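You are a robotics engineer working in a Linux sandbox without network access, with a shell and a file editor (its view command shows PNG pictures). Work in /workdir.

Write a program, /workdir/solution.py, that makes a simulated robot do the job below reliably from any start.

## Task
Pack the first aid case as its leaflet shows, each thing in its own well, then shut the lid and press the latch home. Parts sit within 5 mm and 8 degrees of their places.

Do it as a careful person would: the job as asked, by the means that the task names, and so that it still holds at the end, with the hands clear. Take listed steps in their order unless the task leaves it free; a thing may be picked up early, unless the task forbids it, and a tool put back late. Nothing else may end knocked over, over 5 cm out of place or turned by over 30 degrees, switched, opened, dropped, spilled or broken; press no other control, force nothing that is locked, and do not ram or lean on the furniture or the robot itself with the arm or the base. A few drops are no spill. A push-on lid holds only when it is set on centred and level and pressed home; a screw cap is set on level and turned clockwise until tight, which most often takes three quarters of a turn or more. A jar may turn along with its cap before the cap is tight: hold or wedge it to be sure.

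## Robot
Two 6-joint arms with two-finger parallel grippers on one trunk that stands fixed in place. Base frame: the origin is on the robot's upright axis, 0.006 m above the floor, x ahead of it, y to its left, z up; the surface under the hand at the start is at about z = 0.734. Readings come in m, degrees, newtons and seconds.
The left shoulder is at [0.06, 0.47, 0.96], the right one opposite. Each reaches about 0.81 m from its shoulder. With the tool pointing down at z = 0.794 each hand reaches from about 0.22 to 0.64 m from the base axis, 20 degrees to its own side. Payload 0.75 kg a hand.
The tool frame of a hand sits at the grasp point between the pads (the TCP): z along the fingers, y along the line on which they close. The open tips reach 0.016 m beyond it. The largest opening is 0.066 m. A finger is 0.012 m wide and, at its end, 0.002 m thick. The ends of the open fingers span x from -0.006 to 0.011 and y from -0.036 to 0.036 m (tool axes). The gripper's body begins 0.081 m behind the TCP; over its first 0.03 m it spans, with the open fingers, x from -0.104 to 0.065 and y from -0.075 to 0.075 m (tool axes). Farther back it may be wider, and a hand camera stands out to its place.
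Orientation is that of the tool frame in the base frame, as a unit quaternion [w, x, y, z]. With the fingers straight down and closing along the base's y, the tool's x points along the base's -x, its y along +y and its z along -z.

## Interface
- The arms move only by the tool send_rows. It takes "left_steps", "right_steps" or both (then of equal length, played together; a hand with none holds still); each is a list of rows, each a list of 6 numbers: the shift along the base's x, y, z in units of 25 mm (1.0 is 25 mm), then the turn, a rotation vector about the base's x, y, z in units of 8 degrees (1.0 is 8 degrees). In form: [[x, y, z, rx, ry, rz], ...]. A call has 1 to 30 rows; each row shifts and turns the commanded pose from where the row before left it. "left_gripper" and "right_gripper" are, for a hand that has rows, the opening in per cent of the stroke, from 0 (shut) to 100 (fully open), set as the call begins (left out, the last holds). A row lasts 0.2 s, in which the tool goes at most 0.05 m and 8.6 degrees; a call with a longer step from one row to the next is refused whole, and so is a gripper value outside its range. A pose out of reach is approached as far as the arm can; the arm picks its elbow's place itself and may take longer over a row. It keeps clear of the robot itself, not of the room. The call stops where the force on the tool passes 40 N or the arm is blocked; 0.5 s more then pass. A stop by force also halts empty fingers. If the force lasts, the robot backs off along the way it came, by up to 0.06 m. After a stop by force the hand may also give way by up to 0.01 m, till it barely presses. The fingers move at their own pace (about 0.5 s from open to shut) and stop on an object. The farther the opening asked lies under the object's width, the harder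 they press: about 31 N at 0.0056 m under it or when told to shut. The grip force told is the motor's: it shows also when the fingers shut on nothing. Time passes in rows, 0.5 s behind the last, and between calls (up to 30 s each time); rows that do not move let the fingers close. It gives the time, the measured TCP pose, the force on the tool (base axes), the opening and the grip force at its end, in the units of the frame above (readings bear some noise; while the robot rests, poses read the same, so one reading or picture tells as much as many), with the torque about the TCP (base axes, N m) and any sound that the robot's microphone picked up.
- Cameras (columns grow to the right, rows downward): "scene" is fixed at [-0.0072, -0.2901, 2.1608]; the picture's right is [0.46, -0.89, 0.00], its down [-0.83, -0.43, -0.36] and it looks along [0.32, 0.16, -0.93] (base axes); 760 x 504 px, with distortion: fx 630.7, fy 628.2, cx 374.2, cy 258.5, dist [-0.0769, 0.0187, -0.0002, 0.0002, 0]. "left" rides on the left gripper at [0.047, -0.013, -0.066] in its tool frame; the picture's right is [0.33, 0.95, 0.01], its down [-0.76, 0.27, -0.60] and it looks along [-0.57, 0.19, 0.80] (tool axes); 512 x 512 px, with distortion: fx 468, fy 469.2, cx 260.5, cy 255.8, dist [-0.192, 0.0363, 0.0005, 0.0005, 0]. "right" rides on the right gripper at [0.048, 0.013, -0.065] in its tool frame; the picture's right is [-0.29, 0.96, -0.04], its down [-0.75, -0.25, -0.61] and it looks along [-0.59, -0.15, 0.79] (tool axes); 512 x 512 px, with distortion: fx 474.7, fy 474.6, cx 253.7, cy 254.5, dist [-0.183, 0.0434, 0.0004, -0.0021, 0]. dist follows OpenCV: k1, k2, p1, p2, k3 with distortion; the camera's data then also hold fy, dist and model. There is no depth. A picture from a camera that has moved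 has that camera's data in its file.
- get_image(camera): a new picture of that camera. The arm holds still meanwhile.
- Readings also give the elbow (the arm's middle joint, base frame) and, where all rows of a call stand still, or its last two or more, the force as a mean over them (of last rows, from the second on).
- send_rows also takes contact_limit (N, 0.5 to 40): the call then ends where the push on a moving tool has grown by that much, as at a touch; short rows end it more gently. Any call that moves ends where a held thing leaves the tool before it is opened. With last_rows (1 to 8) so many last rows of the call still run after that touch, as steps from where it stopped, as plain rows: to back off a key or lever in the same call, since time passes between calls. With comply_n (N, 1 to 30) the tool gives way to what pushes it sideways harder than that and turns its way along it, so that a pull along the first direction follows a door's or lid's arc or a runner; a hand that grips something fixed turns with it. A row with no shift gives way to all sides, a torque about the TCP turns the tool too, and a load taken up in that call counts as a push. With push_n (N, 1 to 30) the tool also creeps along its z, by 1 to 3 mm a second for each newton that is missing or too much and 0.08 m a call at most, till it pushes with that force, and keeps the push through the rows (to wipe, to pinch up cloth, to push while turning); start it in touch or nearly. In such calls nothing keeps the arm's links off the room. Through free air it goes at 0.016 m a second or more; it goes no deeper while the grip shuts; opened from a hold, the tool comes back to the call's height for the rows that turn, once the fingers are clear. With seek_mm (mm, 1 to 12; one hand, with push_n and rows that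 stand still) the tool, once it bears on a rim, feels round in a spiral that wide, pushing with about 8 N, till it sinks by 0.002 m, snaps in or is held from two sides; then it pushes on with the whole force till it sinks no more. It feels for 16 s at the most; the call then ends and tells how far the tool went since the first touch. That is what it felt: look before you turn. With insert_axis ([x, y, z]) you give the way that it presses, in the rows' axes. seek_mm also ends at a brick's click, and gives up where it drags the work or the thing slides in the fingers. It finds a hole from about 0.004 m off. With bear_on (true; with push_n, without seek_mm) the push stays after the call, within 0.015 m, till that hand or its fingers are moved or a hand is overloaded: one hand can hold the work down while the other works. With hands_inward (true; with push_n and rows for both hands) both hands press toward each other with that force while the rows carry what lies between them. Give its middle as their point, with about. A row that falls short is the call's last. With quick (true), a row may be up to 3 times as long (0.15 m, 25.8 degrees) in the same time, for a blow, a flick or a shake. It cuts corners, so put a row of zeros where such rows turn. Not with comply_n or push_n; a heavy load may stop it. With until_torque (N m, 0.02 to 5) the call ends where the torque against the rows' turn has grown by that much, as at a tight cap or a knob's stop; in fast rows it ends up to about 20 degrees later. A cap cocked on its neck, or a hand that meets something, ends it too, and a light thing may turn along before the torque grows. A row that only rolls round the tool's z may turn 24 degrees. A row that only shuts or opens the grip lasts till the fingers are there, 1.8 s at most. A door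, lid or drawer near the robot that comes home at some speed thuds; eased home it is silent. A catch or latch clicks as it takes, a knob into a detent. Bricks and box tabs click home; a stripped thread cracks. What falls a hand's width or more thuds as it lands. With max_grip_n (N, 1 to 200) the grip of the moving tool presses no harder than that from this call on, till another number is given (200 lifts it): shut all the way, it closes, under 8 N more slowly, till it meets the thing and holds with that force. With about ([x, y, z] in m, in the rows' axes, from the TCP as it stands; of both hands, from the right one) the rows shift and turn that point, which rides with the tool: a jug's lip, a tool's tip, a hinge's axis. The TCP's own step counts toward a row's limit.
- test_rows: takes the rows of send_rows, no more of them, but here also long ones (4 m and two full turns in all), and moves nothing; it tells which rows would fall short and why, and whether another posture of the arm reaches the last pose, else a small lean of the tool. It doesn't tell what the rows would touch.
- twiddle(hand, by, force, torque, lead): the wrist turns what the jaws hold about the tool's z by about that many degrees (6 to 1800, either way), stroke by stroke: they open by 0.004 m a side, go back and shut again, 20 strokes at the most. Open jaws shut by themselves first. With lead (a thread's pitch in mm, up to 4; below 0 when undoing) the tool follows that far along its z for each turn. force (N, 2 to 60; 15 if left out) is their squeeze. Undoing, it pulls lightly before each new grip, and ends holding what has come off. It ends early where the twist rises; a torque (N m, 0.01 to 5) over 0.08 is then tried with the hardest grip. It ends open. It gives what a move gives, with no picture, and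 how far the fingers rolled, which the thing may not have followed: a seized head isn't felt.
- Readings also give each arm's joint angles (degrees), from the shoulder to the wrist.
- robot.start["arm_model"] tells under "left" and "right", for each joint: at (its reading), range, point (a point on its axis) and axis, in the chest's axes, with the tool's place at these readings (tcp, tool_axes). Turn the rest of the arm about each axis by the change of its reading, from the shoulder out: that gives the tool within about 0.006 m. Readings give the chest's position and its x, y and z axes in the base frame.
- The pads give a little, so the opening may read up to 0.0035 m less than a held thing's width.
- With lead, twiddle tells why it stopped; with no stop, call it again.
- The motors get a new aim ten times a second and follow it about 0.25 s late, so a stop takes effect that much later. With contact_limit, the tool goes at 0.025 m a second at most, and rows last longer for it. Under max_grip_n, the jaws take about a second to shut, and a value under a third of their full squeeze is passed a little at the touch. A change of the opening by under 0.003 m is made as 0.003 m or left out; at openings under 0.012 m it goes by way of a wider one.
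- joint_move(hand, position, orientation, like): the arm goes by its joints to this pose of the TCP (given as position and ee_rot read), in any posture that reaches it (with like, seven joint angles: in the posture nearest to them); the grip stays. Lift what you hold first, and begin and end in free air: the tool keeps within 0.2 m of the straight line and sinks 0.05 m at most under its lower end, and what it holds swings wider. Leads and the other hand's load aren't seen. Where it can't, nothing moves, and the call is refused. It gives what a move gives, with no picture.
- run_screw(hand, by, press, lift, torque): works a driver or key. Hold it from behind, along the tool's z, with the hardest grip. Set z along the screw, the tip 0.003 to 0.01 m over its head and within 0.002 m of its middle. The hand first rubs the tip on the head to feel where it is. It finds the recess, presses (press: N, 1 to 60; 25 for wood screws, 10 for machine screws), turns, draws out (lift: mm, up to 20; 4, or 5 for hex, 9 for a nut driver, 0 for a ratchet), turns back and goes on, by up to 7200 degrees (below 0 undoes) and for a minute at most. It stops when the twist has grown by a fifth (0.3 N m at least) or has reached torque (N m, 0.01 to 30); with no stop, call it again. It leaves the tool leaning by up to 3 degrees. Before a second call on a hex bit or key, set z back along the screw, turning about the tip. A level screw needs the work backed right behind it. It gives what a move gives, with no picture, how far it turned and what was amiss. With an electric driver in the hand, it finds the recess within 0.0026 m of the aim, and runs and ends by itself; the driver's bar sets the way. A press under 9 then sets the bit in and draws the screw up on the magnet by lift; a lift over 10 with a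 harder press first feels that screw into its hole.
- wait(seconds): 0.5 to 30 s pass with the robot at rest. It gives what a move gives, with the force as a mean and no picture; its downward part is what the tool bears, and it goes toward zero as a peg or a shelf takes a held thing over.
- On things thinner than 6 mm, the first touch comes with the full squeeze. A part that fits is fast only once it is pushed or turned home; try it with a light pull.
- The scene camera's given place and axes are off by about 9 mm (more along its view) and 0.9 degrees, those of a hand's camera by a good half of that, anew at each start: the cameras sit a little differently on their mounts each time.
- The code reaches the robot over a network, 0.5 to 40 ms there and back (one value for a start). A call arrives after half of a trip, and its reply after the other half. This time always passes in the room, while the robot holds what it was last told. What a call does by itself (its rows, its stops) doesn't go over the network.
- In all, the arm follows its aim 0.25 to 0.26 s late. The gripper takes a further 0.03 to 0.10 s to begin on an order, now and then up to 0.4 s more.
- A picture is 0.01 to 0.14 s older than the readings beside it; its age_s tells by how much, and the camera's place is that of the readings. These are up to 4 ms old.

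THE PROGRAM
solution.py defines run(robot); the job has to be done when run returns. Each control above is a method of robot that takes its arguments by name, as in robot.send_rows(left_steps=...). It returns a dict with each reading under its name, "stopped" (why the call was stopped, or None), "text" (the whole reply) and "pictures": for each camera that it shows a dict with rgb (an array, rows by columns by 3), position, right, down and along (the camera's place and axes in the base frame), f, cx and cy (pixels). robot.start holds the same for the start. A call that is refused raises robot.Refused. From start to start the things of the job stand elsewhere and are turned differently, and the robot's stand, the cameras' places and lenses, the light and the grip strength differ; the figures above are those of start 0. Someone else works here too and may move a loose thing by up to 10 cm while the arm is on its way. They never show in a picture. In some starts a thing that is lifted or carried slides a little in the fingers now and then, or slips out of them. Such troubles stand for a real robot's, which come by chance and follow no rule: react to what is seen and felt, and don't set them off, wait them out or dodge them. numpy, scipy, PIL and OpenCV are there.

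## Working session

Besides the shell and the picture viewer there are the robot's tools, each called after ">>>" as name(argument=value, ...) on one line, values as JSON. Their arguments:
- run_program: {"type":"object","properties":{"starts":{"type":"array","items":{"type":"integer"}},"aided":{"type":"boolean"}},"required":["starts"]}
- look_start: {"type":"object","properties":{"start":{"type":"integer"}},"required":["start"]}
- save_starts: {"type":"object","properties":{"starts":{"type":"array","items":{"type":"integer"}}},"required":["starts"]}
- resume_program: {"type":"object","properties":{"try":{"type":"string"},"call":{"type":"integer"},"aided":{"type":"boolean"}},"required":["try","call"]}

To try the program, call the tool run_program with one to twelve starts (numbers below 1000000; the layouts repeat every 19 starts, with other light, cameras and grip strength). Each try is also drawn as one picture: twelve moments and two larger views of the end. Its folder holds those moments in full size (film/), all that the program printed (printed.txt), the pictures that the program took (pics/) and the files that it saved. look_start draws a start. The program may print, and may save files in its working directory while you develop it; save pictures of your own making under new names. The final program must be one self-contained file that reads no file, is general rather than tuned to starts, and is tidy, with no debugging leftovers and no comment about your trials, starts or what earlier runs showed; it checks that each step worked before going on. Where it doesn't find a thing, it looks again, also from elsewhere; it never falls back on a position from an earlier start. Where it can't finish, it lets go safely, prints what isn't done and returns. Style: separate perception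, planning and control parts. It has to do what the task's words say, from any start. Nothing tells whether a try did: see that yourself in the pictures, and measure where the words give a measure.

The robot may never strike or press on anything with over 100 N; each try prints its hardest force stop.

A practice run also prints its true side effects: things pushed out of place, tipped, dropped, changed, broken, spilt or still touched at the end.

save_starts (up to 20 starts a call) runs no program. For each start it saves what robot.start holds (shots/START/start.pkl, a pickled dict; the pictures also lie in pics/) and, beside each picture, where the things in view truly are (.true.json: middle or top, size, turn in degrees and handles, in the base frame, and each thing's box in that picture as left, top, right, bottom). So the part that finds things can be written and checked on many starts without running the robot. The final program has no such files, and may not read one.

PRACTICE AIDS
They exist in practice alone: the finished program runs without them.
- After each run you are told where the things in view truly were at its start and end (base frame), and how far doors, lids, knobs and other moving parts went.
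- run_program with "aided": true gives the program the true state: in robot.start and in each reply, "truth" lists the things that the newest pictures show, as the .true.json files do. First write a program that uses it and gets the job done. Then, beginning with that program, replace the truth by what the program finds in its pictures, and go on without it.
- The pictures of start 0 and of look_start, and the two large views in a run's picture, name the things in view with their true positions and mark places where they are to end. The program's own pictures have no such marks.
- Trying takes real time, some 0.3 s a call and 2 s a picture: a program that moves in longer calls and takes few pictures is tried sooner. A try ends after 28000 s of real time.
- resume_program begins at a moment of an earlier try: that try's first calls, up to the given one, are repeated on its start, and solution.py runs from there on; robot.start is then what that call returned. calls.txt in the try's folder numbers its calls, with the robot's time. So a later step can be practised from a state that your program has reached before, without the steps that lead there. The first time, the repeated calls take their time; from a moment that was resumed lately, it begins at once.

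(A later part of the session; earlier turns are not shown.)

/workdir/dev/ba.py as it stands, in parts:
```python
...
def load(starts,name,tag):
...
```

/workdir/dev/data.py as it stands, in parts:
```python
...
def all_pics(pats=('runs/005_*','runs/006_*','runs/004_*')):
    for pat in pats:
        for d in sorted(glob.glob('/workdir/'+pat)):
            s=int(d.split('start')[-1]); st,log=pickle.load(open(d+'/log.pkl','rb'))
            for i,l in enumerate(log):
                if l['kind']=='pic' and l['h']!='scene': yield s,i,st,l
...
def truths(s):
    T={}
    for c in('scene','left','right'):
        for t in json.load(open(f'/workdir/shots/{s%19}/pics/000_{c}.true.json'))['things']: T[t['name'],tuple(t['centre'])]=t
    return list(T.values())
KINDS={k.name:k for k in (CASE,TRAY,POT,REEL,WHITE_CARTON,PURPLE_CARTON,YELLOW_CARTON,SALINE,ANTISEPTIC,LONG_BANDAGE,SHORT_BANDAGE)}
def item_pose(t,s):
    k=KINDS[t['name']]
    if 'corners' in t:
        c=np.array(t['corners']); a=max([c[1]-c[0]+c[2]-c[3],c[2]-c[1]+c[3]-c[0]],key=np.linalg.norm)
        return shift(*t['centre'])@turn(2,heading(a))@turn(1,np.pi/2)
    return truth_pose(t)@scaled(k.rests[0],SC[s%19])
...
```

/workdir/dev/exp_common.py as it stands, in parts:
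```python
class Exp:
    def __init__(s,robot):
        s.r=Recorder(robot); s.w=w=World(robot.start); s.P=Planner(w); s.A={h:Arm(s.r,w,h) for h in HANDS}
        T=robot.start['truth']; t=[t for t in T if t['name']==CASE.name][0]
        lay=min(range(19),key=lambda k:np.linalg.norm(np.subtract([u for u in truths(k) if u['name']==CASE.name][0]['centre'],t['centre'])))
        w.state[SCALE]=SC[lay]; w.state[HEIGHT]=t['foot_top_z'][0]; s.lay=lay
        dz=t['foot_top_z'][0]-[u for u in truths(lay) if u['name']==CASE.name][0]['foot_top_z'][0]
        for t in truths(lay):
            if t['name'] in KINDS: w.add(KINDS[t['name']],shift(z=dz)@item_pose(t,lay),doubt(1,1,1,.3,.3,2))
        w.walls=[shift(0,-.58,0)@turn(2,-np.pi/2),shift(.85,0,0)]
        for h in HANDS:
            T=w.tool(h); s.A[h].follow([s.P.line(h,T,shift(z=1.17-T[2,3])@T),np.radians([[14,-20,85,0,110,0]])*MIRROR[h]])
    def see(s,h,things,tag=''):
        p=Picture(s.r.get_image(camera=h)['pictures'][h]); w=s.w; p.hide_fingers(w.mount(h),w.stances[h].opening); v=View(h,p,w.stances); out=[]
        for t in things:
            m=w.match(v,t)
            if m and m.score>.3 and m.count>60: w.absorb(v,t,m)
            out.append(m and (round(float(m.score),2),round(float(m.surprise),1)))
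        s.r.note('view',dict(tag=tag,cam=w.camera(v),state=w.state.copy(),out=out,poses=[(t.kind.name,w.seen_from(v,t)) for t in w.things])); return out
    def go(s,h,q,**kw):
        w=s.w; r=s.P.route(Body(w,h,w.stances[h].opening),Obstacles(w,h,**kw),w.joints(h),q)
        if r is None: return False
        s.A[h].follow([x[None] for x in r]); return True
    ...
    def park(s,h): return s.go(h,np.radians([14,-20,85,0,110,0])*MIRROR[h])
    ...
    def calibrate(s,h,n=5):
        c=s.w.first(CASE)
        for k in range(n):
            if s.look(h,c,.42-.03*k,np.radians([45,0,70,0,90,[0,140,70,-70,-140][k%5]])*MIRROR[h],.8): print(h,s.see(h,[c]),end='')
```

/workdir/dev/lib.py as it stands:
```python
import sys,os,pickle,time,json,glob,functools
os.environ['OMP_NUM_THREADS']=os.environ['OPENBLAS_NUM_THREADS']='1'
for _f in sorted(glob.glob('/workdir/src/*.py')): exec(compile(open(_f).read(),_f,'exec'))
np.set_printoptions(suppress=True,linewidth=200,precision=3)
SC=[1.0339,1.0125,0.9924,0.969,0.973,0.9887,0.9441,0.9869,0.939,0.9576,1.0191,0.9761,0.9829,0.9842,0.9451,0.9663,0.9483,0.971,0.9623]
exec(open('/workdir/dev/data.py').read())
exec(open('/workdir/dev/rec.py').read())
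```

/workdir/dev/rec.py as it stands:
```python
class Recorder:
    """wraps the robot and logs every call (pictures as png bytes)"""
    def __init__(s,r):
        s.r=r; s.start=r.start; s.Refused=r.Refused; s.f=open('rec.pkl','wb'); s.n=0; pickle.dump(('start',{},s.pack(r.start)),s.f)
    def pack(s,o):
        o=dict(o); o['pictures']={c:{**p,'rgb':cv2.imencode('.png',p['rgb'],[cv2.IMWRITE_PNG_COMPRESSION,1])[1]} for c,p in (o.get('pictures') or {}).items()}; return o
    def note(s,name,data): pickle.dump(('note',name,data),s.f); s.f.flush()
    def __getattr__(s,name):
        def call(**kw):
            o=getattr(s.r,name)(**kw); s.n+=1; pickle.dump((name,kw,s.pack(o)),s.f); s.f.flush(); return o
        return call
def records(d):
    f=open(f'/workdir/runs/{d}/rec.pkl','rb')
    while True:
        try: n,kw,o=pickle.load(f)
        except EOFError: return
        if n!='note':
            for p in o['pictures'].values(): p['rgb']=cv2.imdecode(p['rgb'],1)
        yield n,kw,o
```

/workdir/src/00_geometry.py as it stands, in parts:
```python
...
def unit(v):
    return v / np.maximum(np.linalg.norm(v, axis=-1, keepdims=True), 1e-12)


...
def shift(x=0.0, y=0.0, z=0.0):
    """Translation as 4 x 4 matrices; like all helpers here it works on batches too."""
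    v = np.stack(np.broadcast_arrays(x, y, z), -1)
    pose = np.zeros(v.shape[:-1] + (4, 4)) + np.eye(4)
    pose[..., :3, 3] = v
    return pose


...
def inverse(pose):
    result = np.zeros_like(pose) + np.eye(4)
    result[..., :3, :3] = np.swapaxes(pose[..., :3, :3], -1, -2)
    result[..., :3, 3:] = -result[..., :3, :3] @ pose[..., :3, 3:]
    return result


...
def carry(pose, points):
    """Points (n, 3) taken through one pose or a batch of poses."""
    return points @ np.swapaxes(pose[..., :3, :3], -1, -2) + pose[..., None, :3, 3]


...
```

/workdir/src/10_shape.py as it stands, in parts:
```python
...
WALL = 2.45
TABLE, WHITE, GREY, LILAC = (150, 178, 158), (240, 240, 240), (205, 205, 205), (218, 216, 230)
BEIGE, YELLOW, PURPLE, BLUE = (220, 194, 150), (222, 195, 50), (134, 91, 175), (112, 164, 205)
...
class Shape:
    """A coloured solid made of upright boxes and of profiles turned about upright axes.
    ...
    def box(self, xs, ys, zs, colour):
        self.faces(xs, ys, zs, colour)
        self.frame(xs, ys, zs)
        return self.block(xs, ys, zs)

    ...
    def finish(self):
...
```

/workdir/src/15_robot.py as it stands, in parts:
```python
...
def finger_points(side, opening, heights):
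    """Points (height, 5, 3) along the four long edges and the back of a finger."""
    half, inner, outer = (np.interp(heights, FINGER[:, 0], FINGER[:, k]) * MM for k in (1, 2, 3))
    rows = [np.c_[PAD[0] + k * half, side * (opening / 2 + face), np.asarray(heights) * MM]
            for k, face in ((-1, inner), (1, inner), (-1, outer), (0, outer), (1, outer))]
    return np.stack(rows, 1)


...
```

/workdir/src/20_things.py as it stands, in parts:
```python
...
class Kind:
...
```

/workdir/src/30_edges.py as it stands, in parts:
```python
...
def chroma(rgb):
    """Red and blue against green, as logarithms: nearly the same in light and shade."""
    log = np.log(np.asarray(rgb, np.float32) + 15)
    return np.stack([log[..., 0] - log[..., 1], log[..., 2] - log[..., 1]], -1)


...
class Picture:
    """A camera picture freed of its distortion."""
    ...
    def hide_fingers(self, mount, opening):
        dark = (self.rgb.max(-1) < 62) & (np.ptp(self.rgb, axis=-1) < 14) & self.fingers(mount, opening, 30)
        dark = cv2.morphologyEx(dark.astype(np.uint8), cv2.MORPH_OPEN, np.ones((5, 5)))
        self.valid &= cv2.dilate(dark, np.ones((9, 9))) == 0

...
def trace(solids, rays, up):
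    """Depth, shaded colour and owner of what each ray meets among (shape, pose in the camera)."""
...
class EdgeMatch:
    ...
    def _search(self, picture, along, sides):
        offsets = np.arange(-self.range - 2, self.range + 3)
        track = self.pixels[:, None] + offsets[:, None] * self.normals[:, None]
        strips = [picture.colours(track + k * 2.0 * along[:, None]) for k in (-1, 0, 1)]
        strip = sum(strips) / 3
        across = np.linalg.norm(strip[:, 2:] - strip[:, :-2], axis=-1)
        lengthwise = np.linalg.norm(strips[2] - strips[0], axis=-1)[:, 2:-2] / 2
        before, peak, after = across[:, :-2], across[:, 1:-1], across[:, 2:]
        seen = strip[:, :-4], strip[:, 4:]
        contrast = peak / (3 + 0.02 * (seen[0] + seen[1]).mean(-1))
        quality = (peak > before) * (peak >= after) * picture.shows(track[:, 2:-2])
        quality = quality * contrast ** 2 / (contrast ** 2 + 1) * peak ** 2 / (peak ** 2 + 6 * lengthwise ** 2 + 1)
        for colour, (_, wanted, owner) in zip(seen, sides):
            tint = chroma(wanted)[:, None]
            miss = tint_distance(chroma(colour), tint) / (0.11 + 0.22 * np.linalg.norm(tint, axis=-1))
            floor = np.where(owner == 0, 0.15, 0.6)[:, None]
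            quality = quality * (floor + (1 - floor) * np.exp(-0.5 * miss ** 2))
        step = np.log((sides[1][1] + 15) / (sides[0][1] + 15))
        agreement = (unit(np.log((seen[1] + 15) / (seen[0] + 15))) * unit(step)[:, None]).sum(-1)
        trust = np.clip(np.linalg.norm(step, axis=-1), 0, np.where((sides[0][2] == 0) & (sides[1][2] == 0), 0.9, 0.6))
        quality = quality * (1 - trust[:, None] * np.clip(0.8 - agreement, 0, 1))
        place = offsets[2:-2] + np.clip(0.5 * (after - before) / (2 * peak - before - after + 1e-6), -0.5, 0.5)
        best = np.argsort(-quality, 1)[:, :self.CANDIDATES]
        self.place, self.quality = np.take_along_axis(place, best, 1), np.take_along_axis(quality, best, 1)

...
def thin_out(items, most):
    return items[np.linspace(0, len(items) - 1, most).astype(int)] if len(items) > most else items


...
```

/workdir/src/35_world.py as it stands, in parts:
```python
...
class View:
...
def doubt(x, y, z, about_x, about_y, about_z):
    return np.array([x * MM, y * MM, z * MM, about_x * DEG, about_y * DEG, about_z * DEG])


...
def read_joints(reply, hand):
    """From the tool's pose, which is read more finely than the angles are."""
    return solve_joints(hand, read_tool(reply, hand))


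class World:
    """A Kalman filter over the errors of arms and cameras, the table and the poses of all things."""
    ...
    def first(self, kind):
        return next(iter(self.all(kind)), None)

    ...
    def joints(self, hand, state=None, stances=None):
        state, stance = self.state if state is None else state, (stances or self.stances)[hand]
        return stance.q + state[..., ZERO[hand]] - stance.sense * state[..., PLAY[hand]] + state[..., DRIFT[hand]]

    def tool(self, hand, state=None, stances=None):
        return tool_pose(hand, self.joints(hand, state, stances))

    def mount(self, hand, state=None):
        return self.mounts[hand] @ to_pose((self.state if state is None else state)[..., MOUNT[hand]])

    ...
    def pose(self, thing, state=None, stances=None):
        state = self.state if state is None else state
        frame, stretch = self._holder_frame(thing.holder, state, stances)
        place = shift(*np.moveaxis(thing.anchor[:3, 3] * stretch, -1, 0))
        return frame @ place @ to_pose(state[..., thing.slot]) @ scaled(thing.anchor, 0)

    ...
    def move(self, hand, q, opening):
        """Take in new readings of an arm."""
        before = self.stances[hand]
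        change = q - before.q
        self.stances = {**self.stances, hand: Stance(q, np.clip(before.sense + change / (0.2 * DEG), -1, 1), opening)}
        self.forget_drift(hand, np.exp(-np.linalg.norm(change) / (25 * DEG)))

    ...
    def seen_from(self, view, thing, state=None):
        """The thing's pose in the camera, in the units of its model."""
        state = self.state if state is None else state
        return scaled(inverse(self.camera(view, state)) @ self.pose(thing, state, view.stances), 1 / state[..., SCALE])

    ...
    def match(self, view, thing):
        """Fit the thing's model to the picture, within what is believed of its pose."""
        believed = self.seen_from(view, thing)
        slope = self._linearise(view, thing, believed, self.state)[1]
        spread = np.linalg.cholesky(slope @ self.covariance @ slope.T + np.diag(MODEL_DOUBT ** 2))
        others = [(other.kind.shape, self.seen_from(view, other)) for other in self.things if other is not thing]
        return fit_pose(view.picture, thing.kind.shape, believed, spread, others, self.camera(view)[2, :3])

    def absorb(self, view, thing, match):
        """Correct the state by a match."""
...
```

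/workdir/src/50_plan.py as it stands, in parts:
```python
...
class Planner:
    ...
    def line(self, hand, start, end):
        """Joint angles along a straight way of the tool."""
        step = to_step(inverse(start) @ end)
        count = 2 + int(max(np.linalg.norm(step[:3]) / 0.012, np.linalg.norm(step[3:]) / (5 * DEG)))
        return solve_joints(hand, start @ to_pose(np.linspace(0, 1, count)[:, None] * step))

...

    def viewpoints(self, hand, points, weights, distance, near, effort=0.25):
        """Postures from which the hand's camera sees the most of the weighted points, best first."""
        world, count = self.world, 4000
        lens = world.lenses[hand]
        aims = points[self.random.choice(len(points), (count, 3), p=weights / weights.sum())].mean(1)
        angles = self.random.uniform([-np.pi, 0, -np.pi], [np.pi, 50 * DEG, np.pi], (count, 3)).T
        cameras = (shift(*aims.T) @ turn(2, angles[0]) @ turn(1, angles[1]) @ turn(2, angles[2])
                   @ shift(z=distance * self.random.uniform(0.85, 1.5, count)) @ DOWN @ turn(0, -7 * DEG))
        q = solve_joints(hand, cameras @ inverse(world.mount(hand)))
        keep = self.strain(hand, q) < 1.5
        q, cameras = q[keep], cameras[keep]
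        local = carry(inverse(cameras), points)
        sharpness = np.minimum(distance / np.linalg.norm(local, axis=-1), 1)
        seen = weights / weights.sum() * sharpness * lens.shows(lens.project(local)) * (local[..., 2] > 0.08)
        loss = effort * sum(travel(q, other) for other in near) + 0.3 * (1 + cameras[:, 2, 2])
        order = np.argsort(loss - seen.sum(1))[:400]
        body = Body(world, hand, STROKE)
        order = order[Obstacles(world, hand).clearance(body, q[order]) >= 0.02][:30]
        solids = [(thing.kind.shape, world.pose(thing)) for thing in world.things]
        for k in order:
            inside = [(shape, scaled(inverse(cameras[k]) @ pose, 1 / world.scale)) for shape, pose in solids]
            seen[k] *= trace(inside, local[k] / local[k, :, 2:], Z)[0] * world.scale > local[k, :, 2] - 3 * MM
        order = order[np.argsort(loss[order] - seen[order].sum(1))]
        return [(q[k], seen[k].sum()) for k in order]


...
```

View /workdir/tmp/v.png

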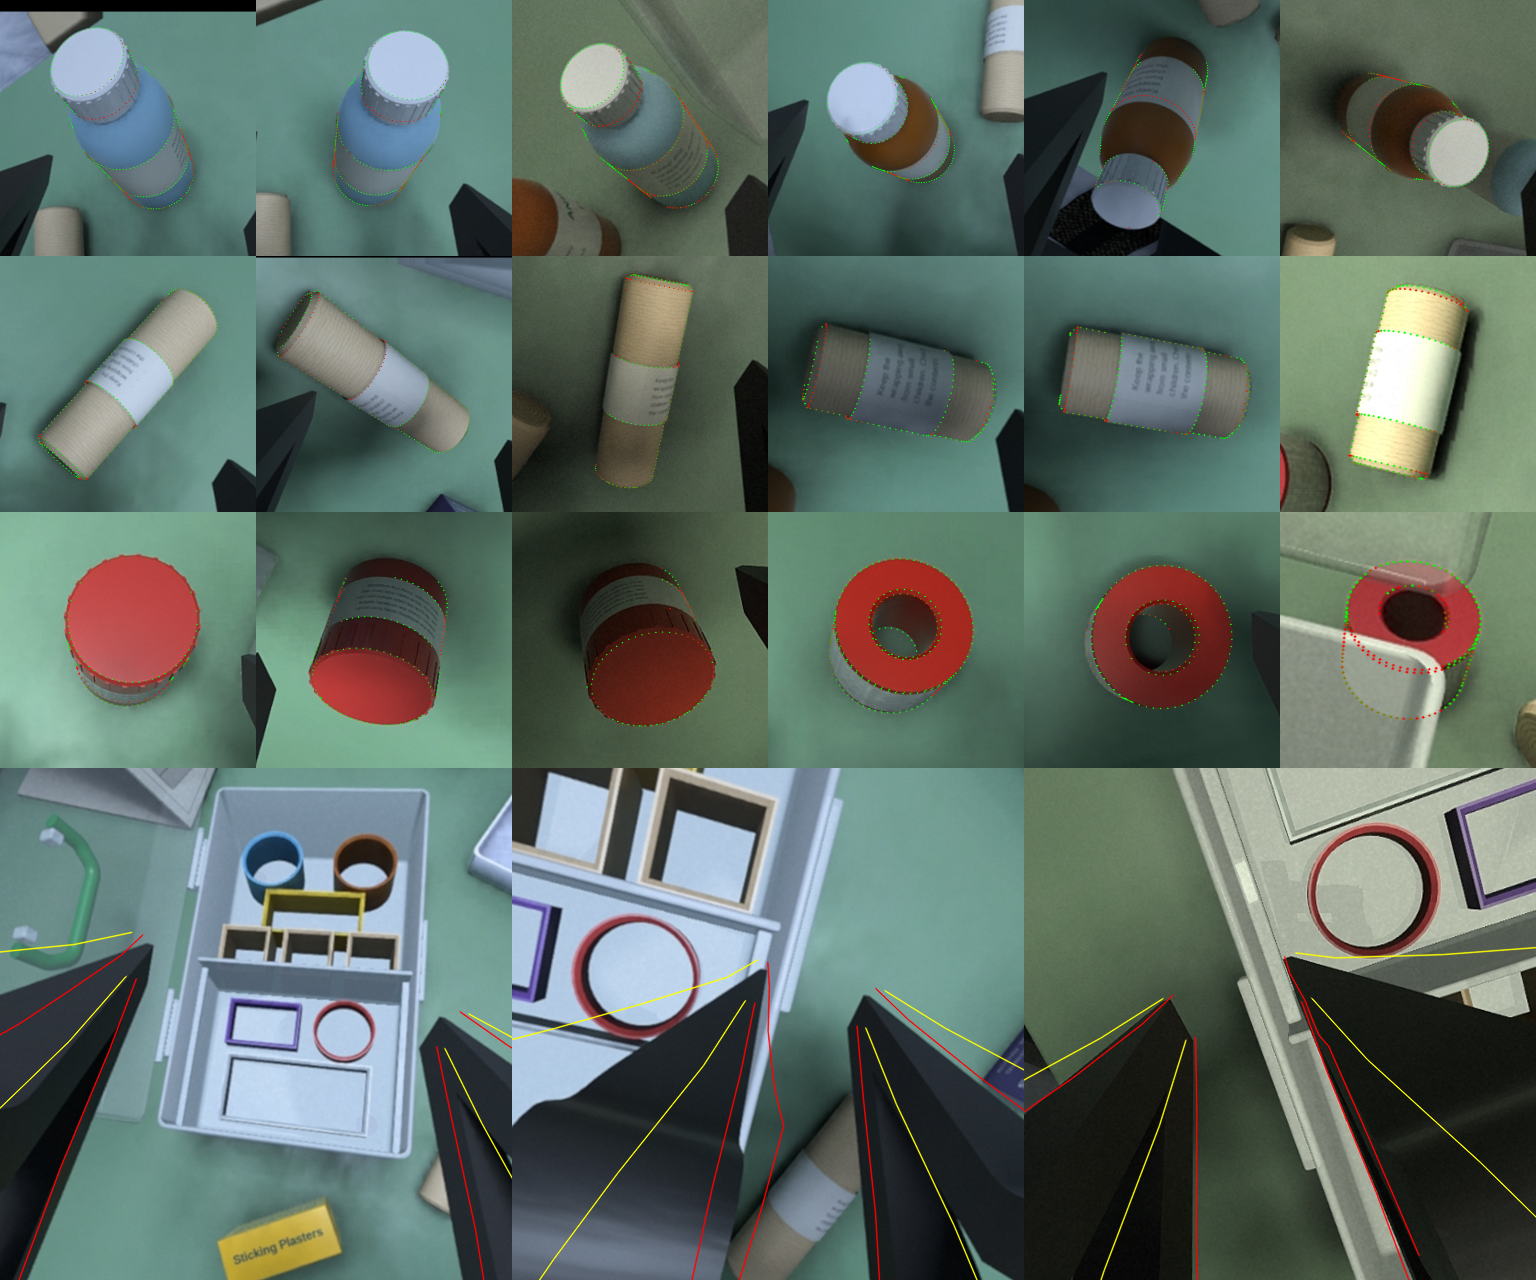

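```bash
cd /workdir && cat > tmp/a.py <<'E'
exec(open('dev/lib.py').read())
H={}
for s,i,st,l in all_pics(('runs/006_*',)):
    if l['tag']!='survey': continue
    c=chroma(cv2.resize(l['pic']['rgb'],(64,64),interpolation=cv2.INTER_AREA)).reshape(-1,2)
    H[s,l['h']]=H.get((s,l['h']),0)+np.histogram2d(*c.T,100,[[-.7,.3]]*2)[0]
R=np.array([np.array(np.unravel_index(cv2.GaussianBlur(h,(0,0),2.5).argmax(),h.shape))*.01-.695 for h in H.values()]); print(R.T,R.mean(0),R.std(0))
E
python3 tmp/a.py
```

```text
[[ 0.025 -0.115 -0.025 -0.125 -0.115 -0.025 -0.035 -0.065 -0.115 -0.055 -0.075 -0.155 -0.035 -0.045 -0.125 -0.075 -0.055 -0.075 -0.225 -0.185]
 [-0.055 -0.265  0.035 -0.115 -0.065 -0.085  0.045 -0.175 -0.105 -0.175 -0.115 -0.155  0.005 -0.055 -0.065 -0.095 -0.075 -0.145 -0.045 -0.095]] [-0.085 -0.09 ] [0.059 0.072]
```

```bash
cd /workdir && sed -i 's/(150, 178, 158)/(159, 176, 159)/' src/10_shape.py && python3 - <<'E'
s=open('src/50_plan.py').read()
s=s.replace("near, effort=0.25):","near, effort=0.25, slant=(0, 50)):").replace("[-np.pi, 0, -np.pi], [np.pi, 50 * DEG, np.pi], (count, 3)).T","[-180, slant[0], -180], [180, slant[1], 180], (count, 3)).T * DEG")
open('src/50_plan.py','w').write(s)
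s=open('dev/exp_common.py').read()
s=s.replace("p=Picture(s.r.get_image(camera=h)['pictures'][h]); w=s.w; p.hide_fingers(w.mount(h),w.stances[h].opening); v=View(h,p,w.stances); out=[]","v=s.E.take(h); w=s.w; out=[]").replace("s.P=Planner(w);","s.P=Planner(w); s.E=Eyes(s.r,w);")
open('dev/exp_common.py','w').write(s)
E
cat > src/40_find.py <<'E'
class Eyes:
    """Takes pictures with the hands' cameras and balances their colours on the table top."""

    def __init__(self, robot, world):
        self.robot, self.world = robot, world
        self.tints = {hand: np.zeros((100, 100)) for hand in HANDS}
        self.gains = {hand: np.ones(3, np.float32) for hand in HANDS}

    def take(self, hand):
        world = self.world
        picture = Picture(self.robot.get_image(camera=hand)["pictures"][hand])
        picture.hide_fingers(world.mount(hand), world.stances[hand].opening)
        picture.gain = self.gains[hand]
        view = View(hand, picture, world.stances)
        if world.camera(view)[2, 3] > world.table + 0.33:
            self._balance(view)
        return view

    def _balance(self, view):
        picture, camera = view.picture, self.world.camera(view)
        pixels = np.argwhere(picture.valid[::8, ::8])[:, ::-1] * 8
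        spots = on_plane(camera, picture.rays(pixels), self.world.table)
        u, v = pixels[(np.abs(spots[:, 0] - 0.43) < 0.17) & (np.abs(spots[:, 1]) < 0.5)].T
        self.tints[view.hand] += np.histogram2d(*chroma(cv2.blur(picture.rgb, (7, 7))[v, u]).T, 100, [(-0.6, 0.4)] * 2)[0]
        counts = cv2.GaussianBlur(self.tints[view.hand], (0, 0), 2.5)
        if counts.sum() > 300:
            tint = np.array(np.unravel_index(counts.argmax(), counts.shape)) / 100 - 0.595
            self.gains[view.hand][[0, 2]] = np.exp(1.1 * (chroma(TABLE) - tint))


def on_plane(camera, rays, height):
    """Where a camera's rays meet a level plane."""
    rays = rays @ camera[:3, :3].T
    return camera[:3, 3] + rays * (height - camera[2, 3]) / np.minimum(rays[..., 2:], -1e-3)


E
cat > solution.py <<'E'
exec(open('/workdir/dev/lib.py').read()); exec(open('/workdir/dev/exp_common.py').read())
def run(robot):
    e=Exp(robot); w=e.w; P=e.P; rng=np.random.default_rng(0)
    LEAF=Kind('leaflet',Shape().box((590,900),(-900,-120),(0,300),WHITE).finish()); w.add(LEAF,shift(z=w.table),doubt(1,1,1,1,1,1))
    c=w.first(CASE); marks=[t for t in w.things if t.kind in(CASE,TRAY,WHITE_CARTON,YELLOW_CARTON,PURPLE_CARTON)]
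    for h in HANDS:
        e.calibrate(h,10)
        for t in w.things:
            p=w.pose(t)[:3,3]
            if t.kind not in(POT,SALINE,ANTISEPTIC) or (p[1]>0)!=(h=='left'): continue
            for k in range(4):
                near=w.joints(h)+rng.normal(size=6)*[0,0,0,.8,.6,1.5]
                pts=carry(w.pose(t),thin_out(t.kind.shape.edges[:,:3],60)*w.scale)
                for q,v in P.viewpoints(h,pts,np.ones(len(pts)),.17,[near],.4,(55,75))[:4]:
                    if e.go(h,q): e.see(h,marks,t.kind.name); break
        e.park(h)
    for h,o in (HANDS,HANDS[::-1]):
        for roll in range(-165,166,22):
            e.go(h,np.radians([56,5,70,0,25 if roll%2 else 50,roll])*MIRROR[h])
            pts=carry(w.tool(h),np.array([[0,-.04,0.01],[0,.04,.01],[0,.06,-.07],[0,-.06,-.07],[0,0,-.03]]))
            for q,v in P.viewpoints(o,pts,np.ones(len(pts)),.2,[w.joints(o)],.3,(0,50))[:4]:
                if e.go(o,q): e.see(o,marks,'hand'); break
            e.line(o,w.tool(o)@shift(z=-.07))
        e.park(o); e.park(h)
E
```

```text
(no output)
```

>>> run_program(starts=[1,9], aided=true)

```text
start 1: the program ran to its end; ended at 322 s after 169 calls; force stops 0; side effects: none; picture: runs/008_start1/film.png
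truly, at the start (base frame, m): first aid case middle [0.46, -0.057, 0.784], turned -80.0 degrees; white dressing carton middle [0.505, -0.453, 0.754], turned 130.0 degrees; purple lozenge carton middle [0.364, 0.341, 0.761], turned -84.0 degrees; yellow plaster carton middle [0.547, 0.125, 0.775], turned 77.0 degrees; small saline bottle middle [0.421, 0.17, 0.795], turned 67.0 degrees; small antiseptic bottle middle [0.28, 0.094, 0.795], turned 39.0 degrees; red balm pot middle [0.525, -0.284, 0.758], turned 18.0 degrees; long crepe bandage middle [0.46, 0.305, 0.75]; long crepe bandage middle [0.26, 0.269, 0.75]; long crepe bandage middle [0.589, 0.304, 0.75]; lift out tray middle [0.401, -0.305, 0.75], turned -85.0 degrees; short crepe bandage middle [0.357, 0.263, 0.748]; plaster tape reel middle [0.565, -0.363, 0.749], turned -148.0 degrees; plaster tape reel middle [0.634, -0.154, 0.749], turned -99.0 degrees; case lid middle [0.601, -0.032, 0.907], turned to 110.0 degrees (shut 0.0, open 110.0); green latch middle [0.615, -0.029, 1.007], turned to 70.0 degrees (shut 0.0, open 80.0)
truly, at the end (base frame, m): first aid case middle [0.46, -0.057, 0.784], turned -80.0 degrees; white dressing carton middle [0.505, -0.453, 0.754], turned 130.0 degrees; purple lozenge carton middle [0.364, 0.341, 0.761], turned -84.0 degrees; yellow plaster carton middle [0.547, 0.125, 0.775], turned 77.0 degrees; small saline bottle middle [0.421, 0.17, 0.795], turned 67.0 degrees; small antiseptic bottle middle [0.28, 0.094, 0.795], turned 39.0 degrees; red balm pot middle [0.525, -0.284, 0.758], turned 18.0 degrees; long crepe bandage middle [0.46, 0.305, 0.75]; long crepe bandage middle [0.26, 0.269, 0.75]; long crepe bandage middle [0.589, 0.304, 0.75]; lift out tray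 middle [0.401, -0.305, 0.75], turned -85.0 degrees; short crepe bandage middle [0.357, 0.263, 0.748]; plaster tape reel middle [0.565, -0.363, 0.749], turned -148.0 degrees; plaster tape reel middle [0.634, -0.154, 0.749], turned -99.0 degrees
truly, parts that move: case lid turns from 0 (shut) to 110 (open) degrees: 110 at the start, 110 to 110 on the way, 110 at the end; green latch turns from 0 (shut) to 80 (open) degrees: 70 at the start, 70 to 70 on the way, 70 at the end; green case handle turns from 0 (shut) to 90 (open) degrees: 0 at the start, 0 to 0 on the way, 0 at the end
left [(0.34, 1.0)]left [(0.35, 1.5)]left [(0.3, 0.7)]left [(0.3, 0.2)]left [(0.34, 0.6)]left [(0.3, 1.2)]left [(0.36, 0.7)]left [(0.35, 0.9)]left [(0.29, 0.7)]left [(0.31, 0.6)]right [(0.69, 2.8)]right [(0.68, 1.1)]right [(0.34, 0.2)]right [(0.34, 0.4)]right [(0.33, 0.4)]right [(0.34, 0.4)]right [(0.33, 0.4)]right [(0.38, 0.8)]right [(0.37, 1.0)]right [(0.38, 0.7)]

start 9: the program crashed; ended at 138 s after 76 calls; force stops 1, the hardest at 42 N; side effects: none; picture: runs/008_start9/film.png
truly, at the start (base frame, m): first aid case middle [0.383, -0.036, 0.788], turned -84.0 degrees; white dressing carton middle [0.445, -0.48, 0.76], turned -93.0 degrees; purple lozenge carton middle [0.532, 0.147, 0.766], turned -60.0 degrees; yellow plaster carton middle [0.45, 0.154, 0.779], turned 7.0 degrees; small saline bottle middle [0.357, 0.341, 0.799], turned 20.0 degrees; small antiseptic bottle middle [0.309, 0.277, 0.799], turned -44.0 degrees; red balm pot middle [0.6, -0.239, 0.764], turned -158.0 degrees; long crepe bandage middle [0.54, 0.38, 0.756]; long crepe bandage middle [0.447, 0.335, 0.756]; long crepe bandage middle [0.646, 0.238, 0.756]; lift out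 tray middle [0.383, -0.276, 0.756], turned -82.0 degrees; short crepe bandage middle [0.624, -0.053, 0.754]; plaster tape reel middle [0.359, 0.166, 0.755], turned 178.0 degrees; plaster tape reel middle [0.567, -0.475, 0.755], turned 95.0 degrees; green latch middle [0.531, -0.02, 1.0], turned to 70.0 degrees (shut 0.0, open 80.0); case lid middle [0.518, -0.021, 0.905], turned to 110.0 degrees (shut 0.0, open 110.0)
truly, at the end (base frame, m): first aid case middle [0.383, -0.036, 0.788], turned -84.0 degrees; white dressing carton middle [0.445, -0.48, 0.76], turned -93.0 degrees; purple lozenge carton middle [0.532, 0.147, 0.766], turned -60.0 degrees; yellow plaster carton middle [0.45, 0.154, 0.779], turned 7.0 degrees; small saline bottle middle [0.357, 0.341, 0.799], turned 20.0 degrees; small antiseptic bottle middle [0.309, 0.277, 0.799], turned -44.0 degrees; red balm pot middle [0.6, -0.239, 0.764], turned -158.0 degrees; long crepe bandage middle [0.54, 0.38, 0.756]; long crepe bandage middle [0.447, 0.335, 0.756]; long crepe bandage middle [0.646, 0.238, 0.756]; lift out tray middle [0.383, -0.276, 0.756], turned -82.0 degrees; short crepe bandage middle [0.624, -0.053, 0.754]; plaster tape reel middle [0.359, 0.166, 0.755], turned 178.0 degrees; plaster tape reel middle [0.567, -0.475, 0.755], turned 95.0 degrees; green latch middle [0.531, -0.02, 1.0], turned to 70.0 degrees (shut 0.0, open 80.0); case lid middle [0.518, -0.021, 0.905], turned to 110.0 degrees (shut 0.0, open 110.0)
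truly, parts that move: green latch turns from 0 (shut) to 80 (open) degrees: 70 at the start, 70 to 70 on the way, 70 at the end; case lid turns from 0 (shut) to 110 (open) degrees: 110 at the start, 110 to 110 on the way, 110 at the end; green case handle turns from 0 (shut) to 90 (open) degrees: 0 at the start, 0 to 0 on the way, 0 at the end
left [(0.68, 0.6)]left [(0.71, 0.8)]left [(0.37, 1.1)]left [(0.39, 1.3)]left [(0.38, 1.5)]left [(0.39, 0.8)]left [(0.41, 0.8)]left [(0.38, 0.7)]left [(0.39, 2.2)]left [(0.41, 2.4)]right [(0.7, 2.0)]right [(0.71, 3.0)]right [(0.71, 2.2)]right [(0.7, 3.1)]right [(0.69, 4.5)]right [(0.72, 2.7)]right [(0.7, 1.5)]right [(0.7, 0.5)]right [(0.71, 2.5)]right [(0.7, 0.8)]Traceback (most recent call last):
  File "<frozen runpy>", line 203, in _run_module_as_main
  File "<frozen runpy>", line 88, in _run_code
  File "solution.py", line 23, in run
    e.line(o,w.tool(o)@shift(z=-.07))
    ~~~~~~^^^^^^^^^^^^^^^^^^^^^^^^^^^
  File "<string>", line 24, in line
  File "/workdir/src/60_control.py", line 49, in follow
    self._send(self._limit([self.command] + rows), **options)
    ~~~~~~~~~~^^^^^^^^^^^^^^^^^^^^^^^^^^^^^^^^^^^^^^^^^^^^^^^
  File "/workdir/src/60_control.py", line 37, in _send
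    raise Setback(self.reply["stopped"])
<run_path>.Setback: stopped in row 3 (right hand): the force on the tool passed its limit at 42 N (the readings are from after the stop) (hand on the other arm); the commanded pose is now the measured one
```

```bash
cd /workdir && python3 - <<'E'
s=open('src/40_find.py').read()
s=s.replace('''        u, v = pixels[(np.abs''','''        solids = [(thing.kind.shape, self.world.seen_from(view, thing)) for thing in self.world.things]
        bare = trace(solids, picture.rays(pixels), Z)[2] < 0
        u, v = pixels[bare & (np.abs''')
open('src/40_find.py','w').write(s)
s=open('src/30_edges.py').read()
s=s.replace("(0.11 + 0.22 *","(0.14 + 0.2 *")
open('src/30_edges.py','w').write(s)
E
cat >> dev/rec.py <<'E'
def replay(d):
    """yields (world, view, note) with things started from the truth"""
    lay=int(d.split('start')[1])%19
    class R:
        def get_image(s,camera): return s.o
    r=R()
    for n,kw,o in records(d):
        if n=='start':
            w=World(o); E=Eyes(r,w); T=truths(lay); w.state[SCALE]=SC[lay]; w.covariance[SCALE,SCALE]=1e-8; w.state[HEIGHT]=np.median([t['foot_top_z'][0] for t in T if 'foot_top_z' in t])
            for t in T:
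                if t['name'] in KINDS: w.add(KINDS[t['name']],item_pose(t,lay),doubt(.5,.5,3 if t['name']==CASE.name else .3,.1,.1,1))
        elif n=='get_image': r.o=o; v=E.take(kw['camera'])
        elif n=='note': yield w,v,o
        elif 'left_position' in o:
            for h in HANDS: w.move(h,read_joints(o,h),o[h+'_width'])
E
cat > tmp/a.py <<'E'
exec(open('dev/lib.py').read())
H=[];I=[]
for d in('008_start1','008_start9','007_start15','007_start18'):
    sc=[]
    for w,v,o in replay(d):
        if v.stances[v.hand].opening<.05: break
        for t in w.things:
            if t.kind in(CASE,TRAY,WHITE_CARTON,YELLOW_CARTON,PURPLE_CARTON,REEL):
                m=w.match(v,t)
                if m and m.score>.4 and m.count>80: w.absorb(v,t,m); sc.append((t.kind is CASE,m.score,m.surprise))
        v.picture._smooth=None
        if o['tag']=='hand': other=HANDS[v.hand=='left']; H.append((v.picture.raw,v.picture.focal,v.picture.centre,inverse(w.camera(v))@w.tool(other),other,w.mount(other)))
        elif o['tag']: I.append((o['tag'],v.picture.__dict__,min([w.seen_from(v,t) for t in w.all(KINDS[o['tag']])],key=lambda x:np.hypot(*x[:2,3]))))
    sc=np.array(sc); print(d,[np.percentile(sc[sc[:,0]==k,1:],[10,50,90],axis=0).T.round(2).tolist() for k in(1,0)],'case dz',w.state[w.first(CASE).slot][2]*1e3,np.sqrt(np.diag(w.covariance))[MOUNT['left']]*1e3)
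pickle.dump((H,I),open('tmp/hand.pkl','wb')); print(len(H))
E
python3 tmp/a.py
cat > tmp/b.py <<'E'
exec(open('dev/lib.py').read())
H,I=pickle.load(open('tmp/hand.pkl','rb')); out=[]
E=np.array([unit(inverse(h[3])[:3,3]+[0,0,.03]) for h in H]); sel=[0]
while len(sel)<12: sel.append(int((E@E[sel].T).max(1).argmin()))
for k in sel:
    raw,fo,ce,T,h,M=H[k]; m=carry(T,np.array([[0,0,-.035]]))[0]; c=m[:2]/m[2]*fo+ce; z=400/(fo/m[2]*.17)
    im=cv2.warpAffine(((raw[...,::-1]/255.)**.5*255).astype(np.uint8),np.array([[1/z,0,c[0]-200/z],[0,1/z,c[1]-200/z]]),(400,400),flags=cv2.WARP_INVERSE_MAP|cv2.INTER_CUBIC)
    f=lambda p:(p[:,:2]/p[:,2:]*fo+ce-c)*z+200
    X3=finger_points(1,.066,FINGER[:,0])
    for j in (0,1,2,4): cv2.polylines(im,[(f(carry(T,X3[:,j]))*16).astype(np.int32)],False,(0,0,255) if j<2 else (0,255,255),1,cv2.LINE_AA,4)
    cv2.putText(im,f'{k} {E[k].round(1)}',(3,14),0,.5,(255,0,0)); out.append(im)
cv2.imwrite('tmp/v.png',np.vstack([np.hstack(out[k:k+4]) for k in(0,4,8)]))
E
python3 tmp/b.py
```

```text
008_start1 [[[0.68, 0.74, 0.77], [0.41, 0.86, 1.49]], [[0.53, 0.75, 0.81], [0.45, 1.04, 1.79]]] case dz 2.0857733588078333 [0.728 0.958 1.584 2.449 4.36  5.94 ]
008_start9 [[[0.72, 0.74, 0.79], [0.72, 1.82, 3.16]], [[0.57, 0.68, 0.84], [0.47, 0.97, 1.97]]] case dz 2.807707873884478 [0.538 0.527 1.669 1.311 3.795 5.884]
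007_start15 [[[0.44, 0.48, 0.51], [0.76, 1.18, 1.71]], [[0.47, 0.55, 0.71], [0.91, 1.37, 2.18]]] case dz 2.8160041602710777 [0.821 0.809 1.241 1.717 4.498 5.493]
007_start18 [[[0.65, 0.69, 0.75], [0.49, 1.13, 1.93]], [[0.42, 0.49, 0.71], [0.59, 1.27, 3.04]]] case dz 1.3490990371366578 [0.447 0.444 0.615 1.079 4.243 5.588]
17
```

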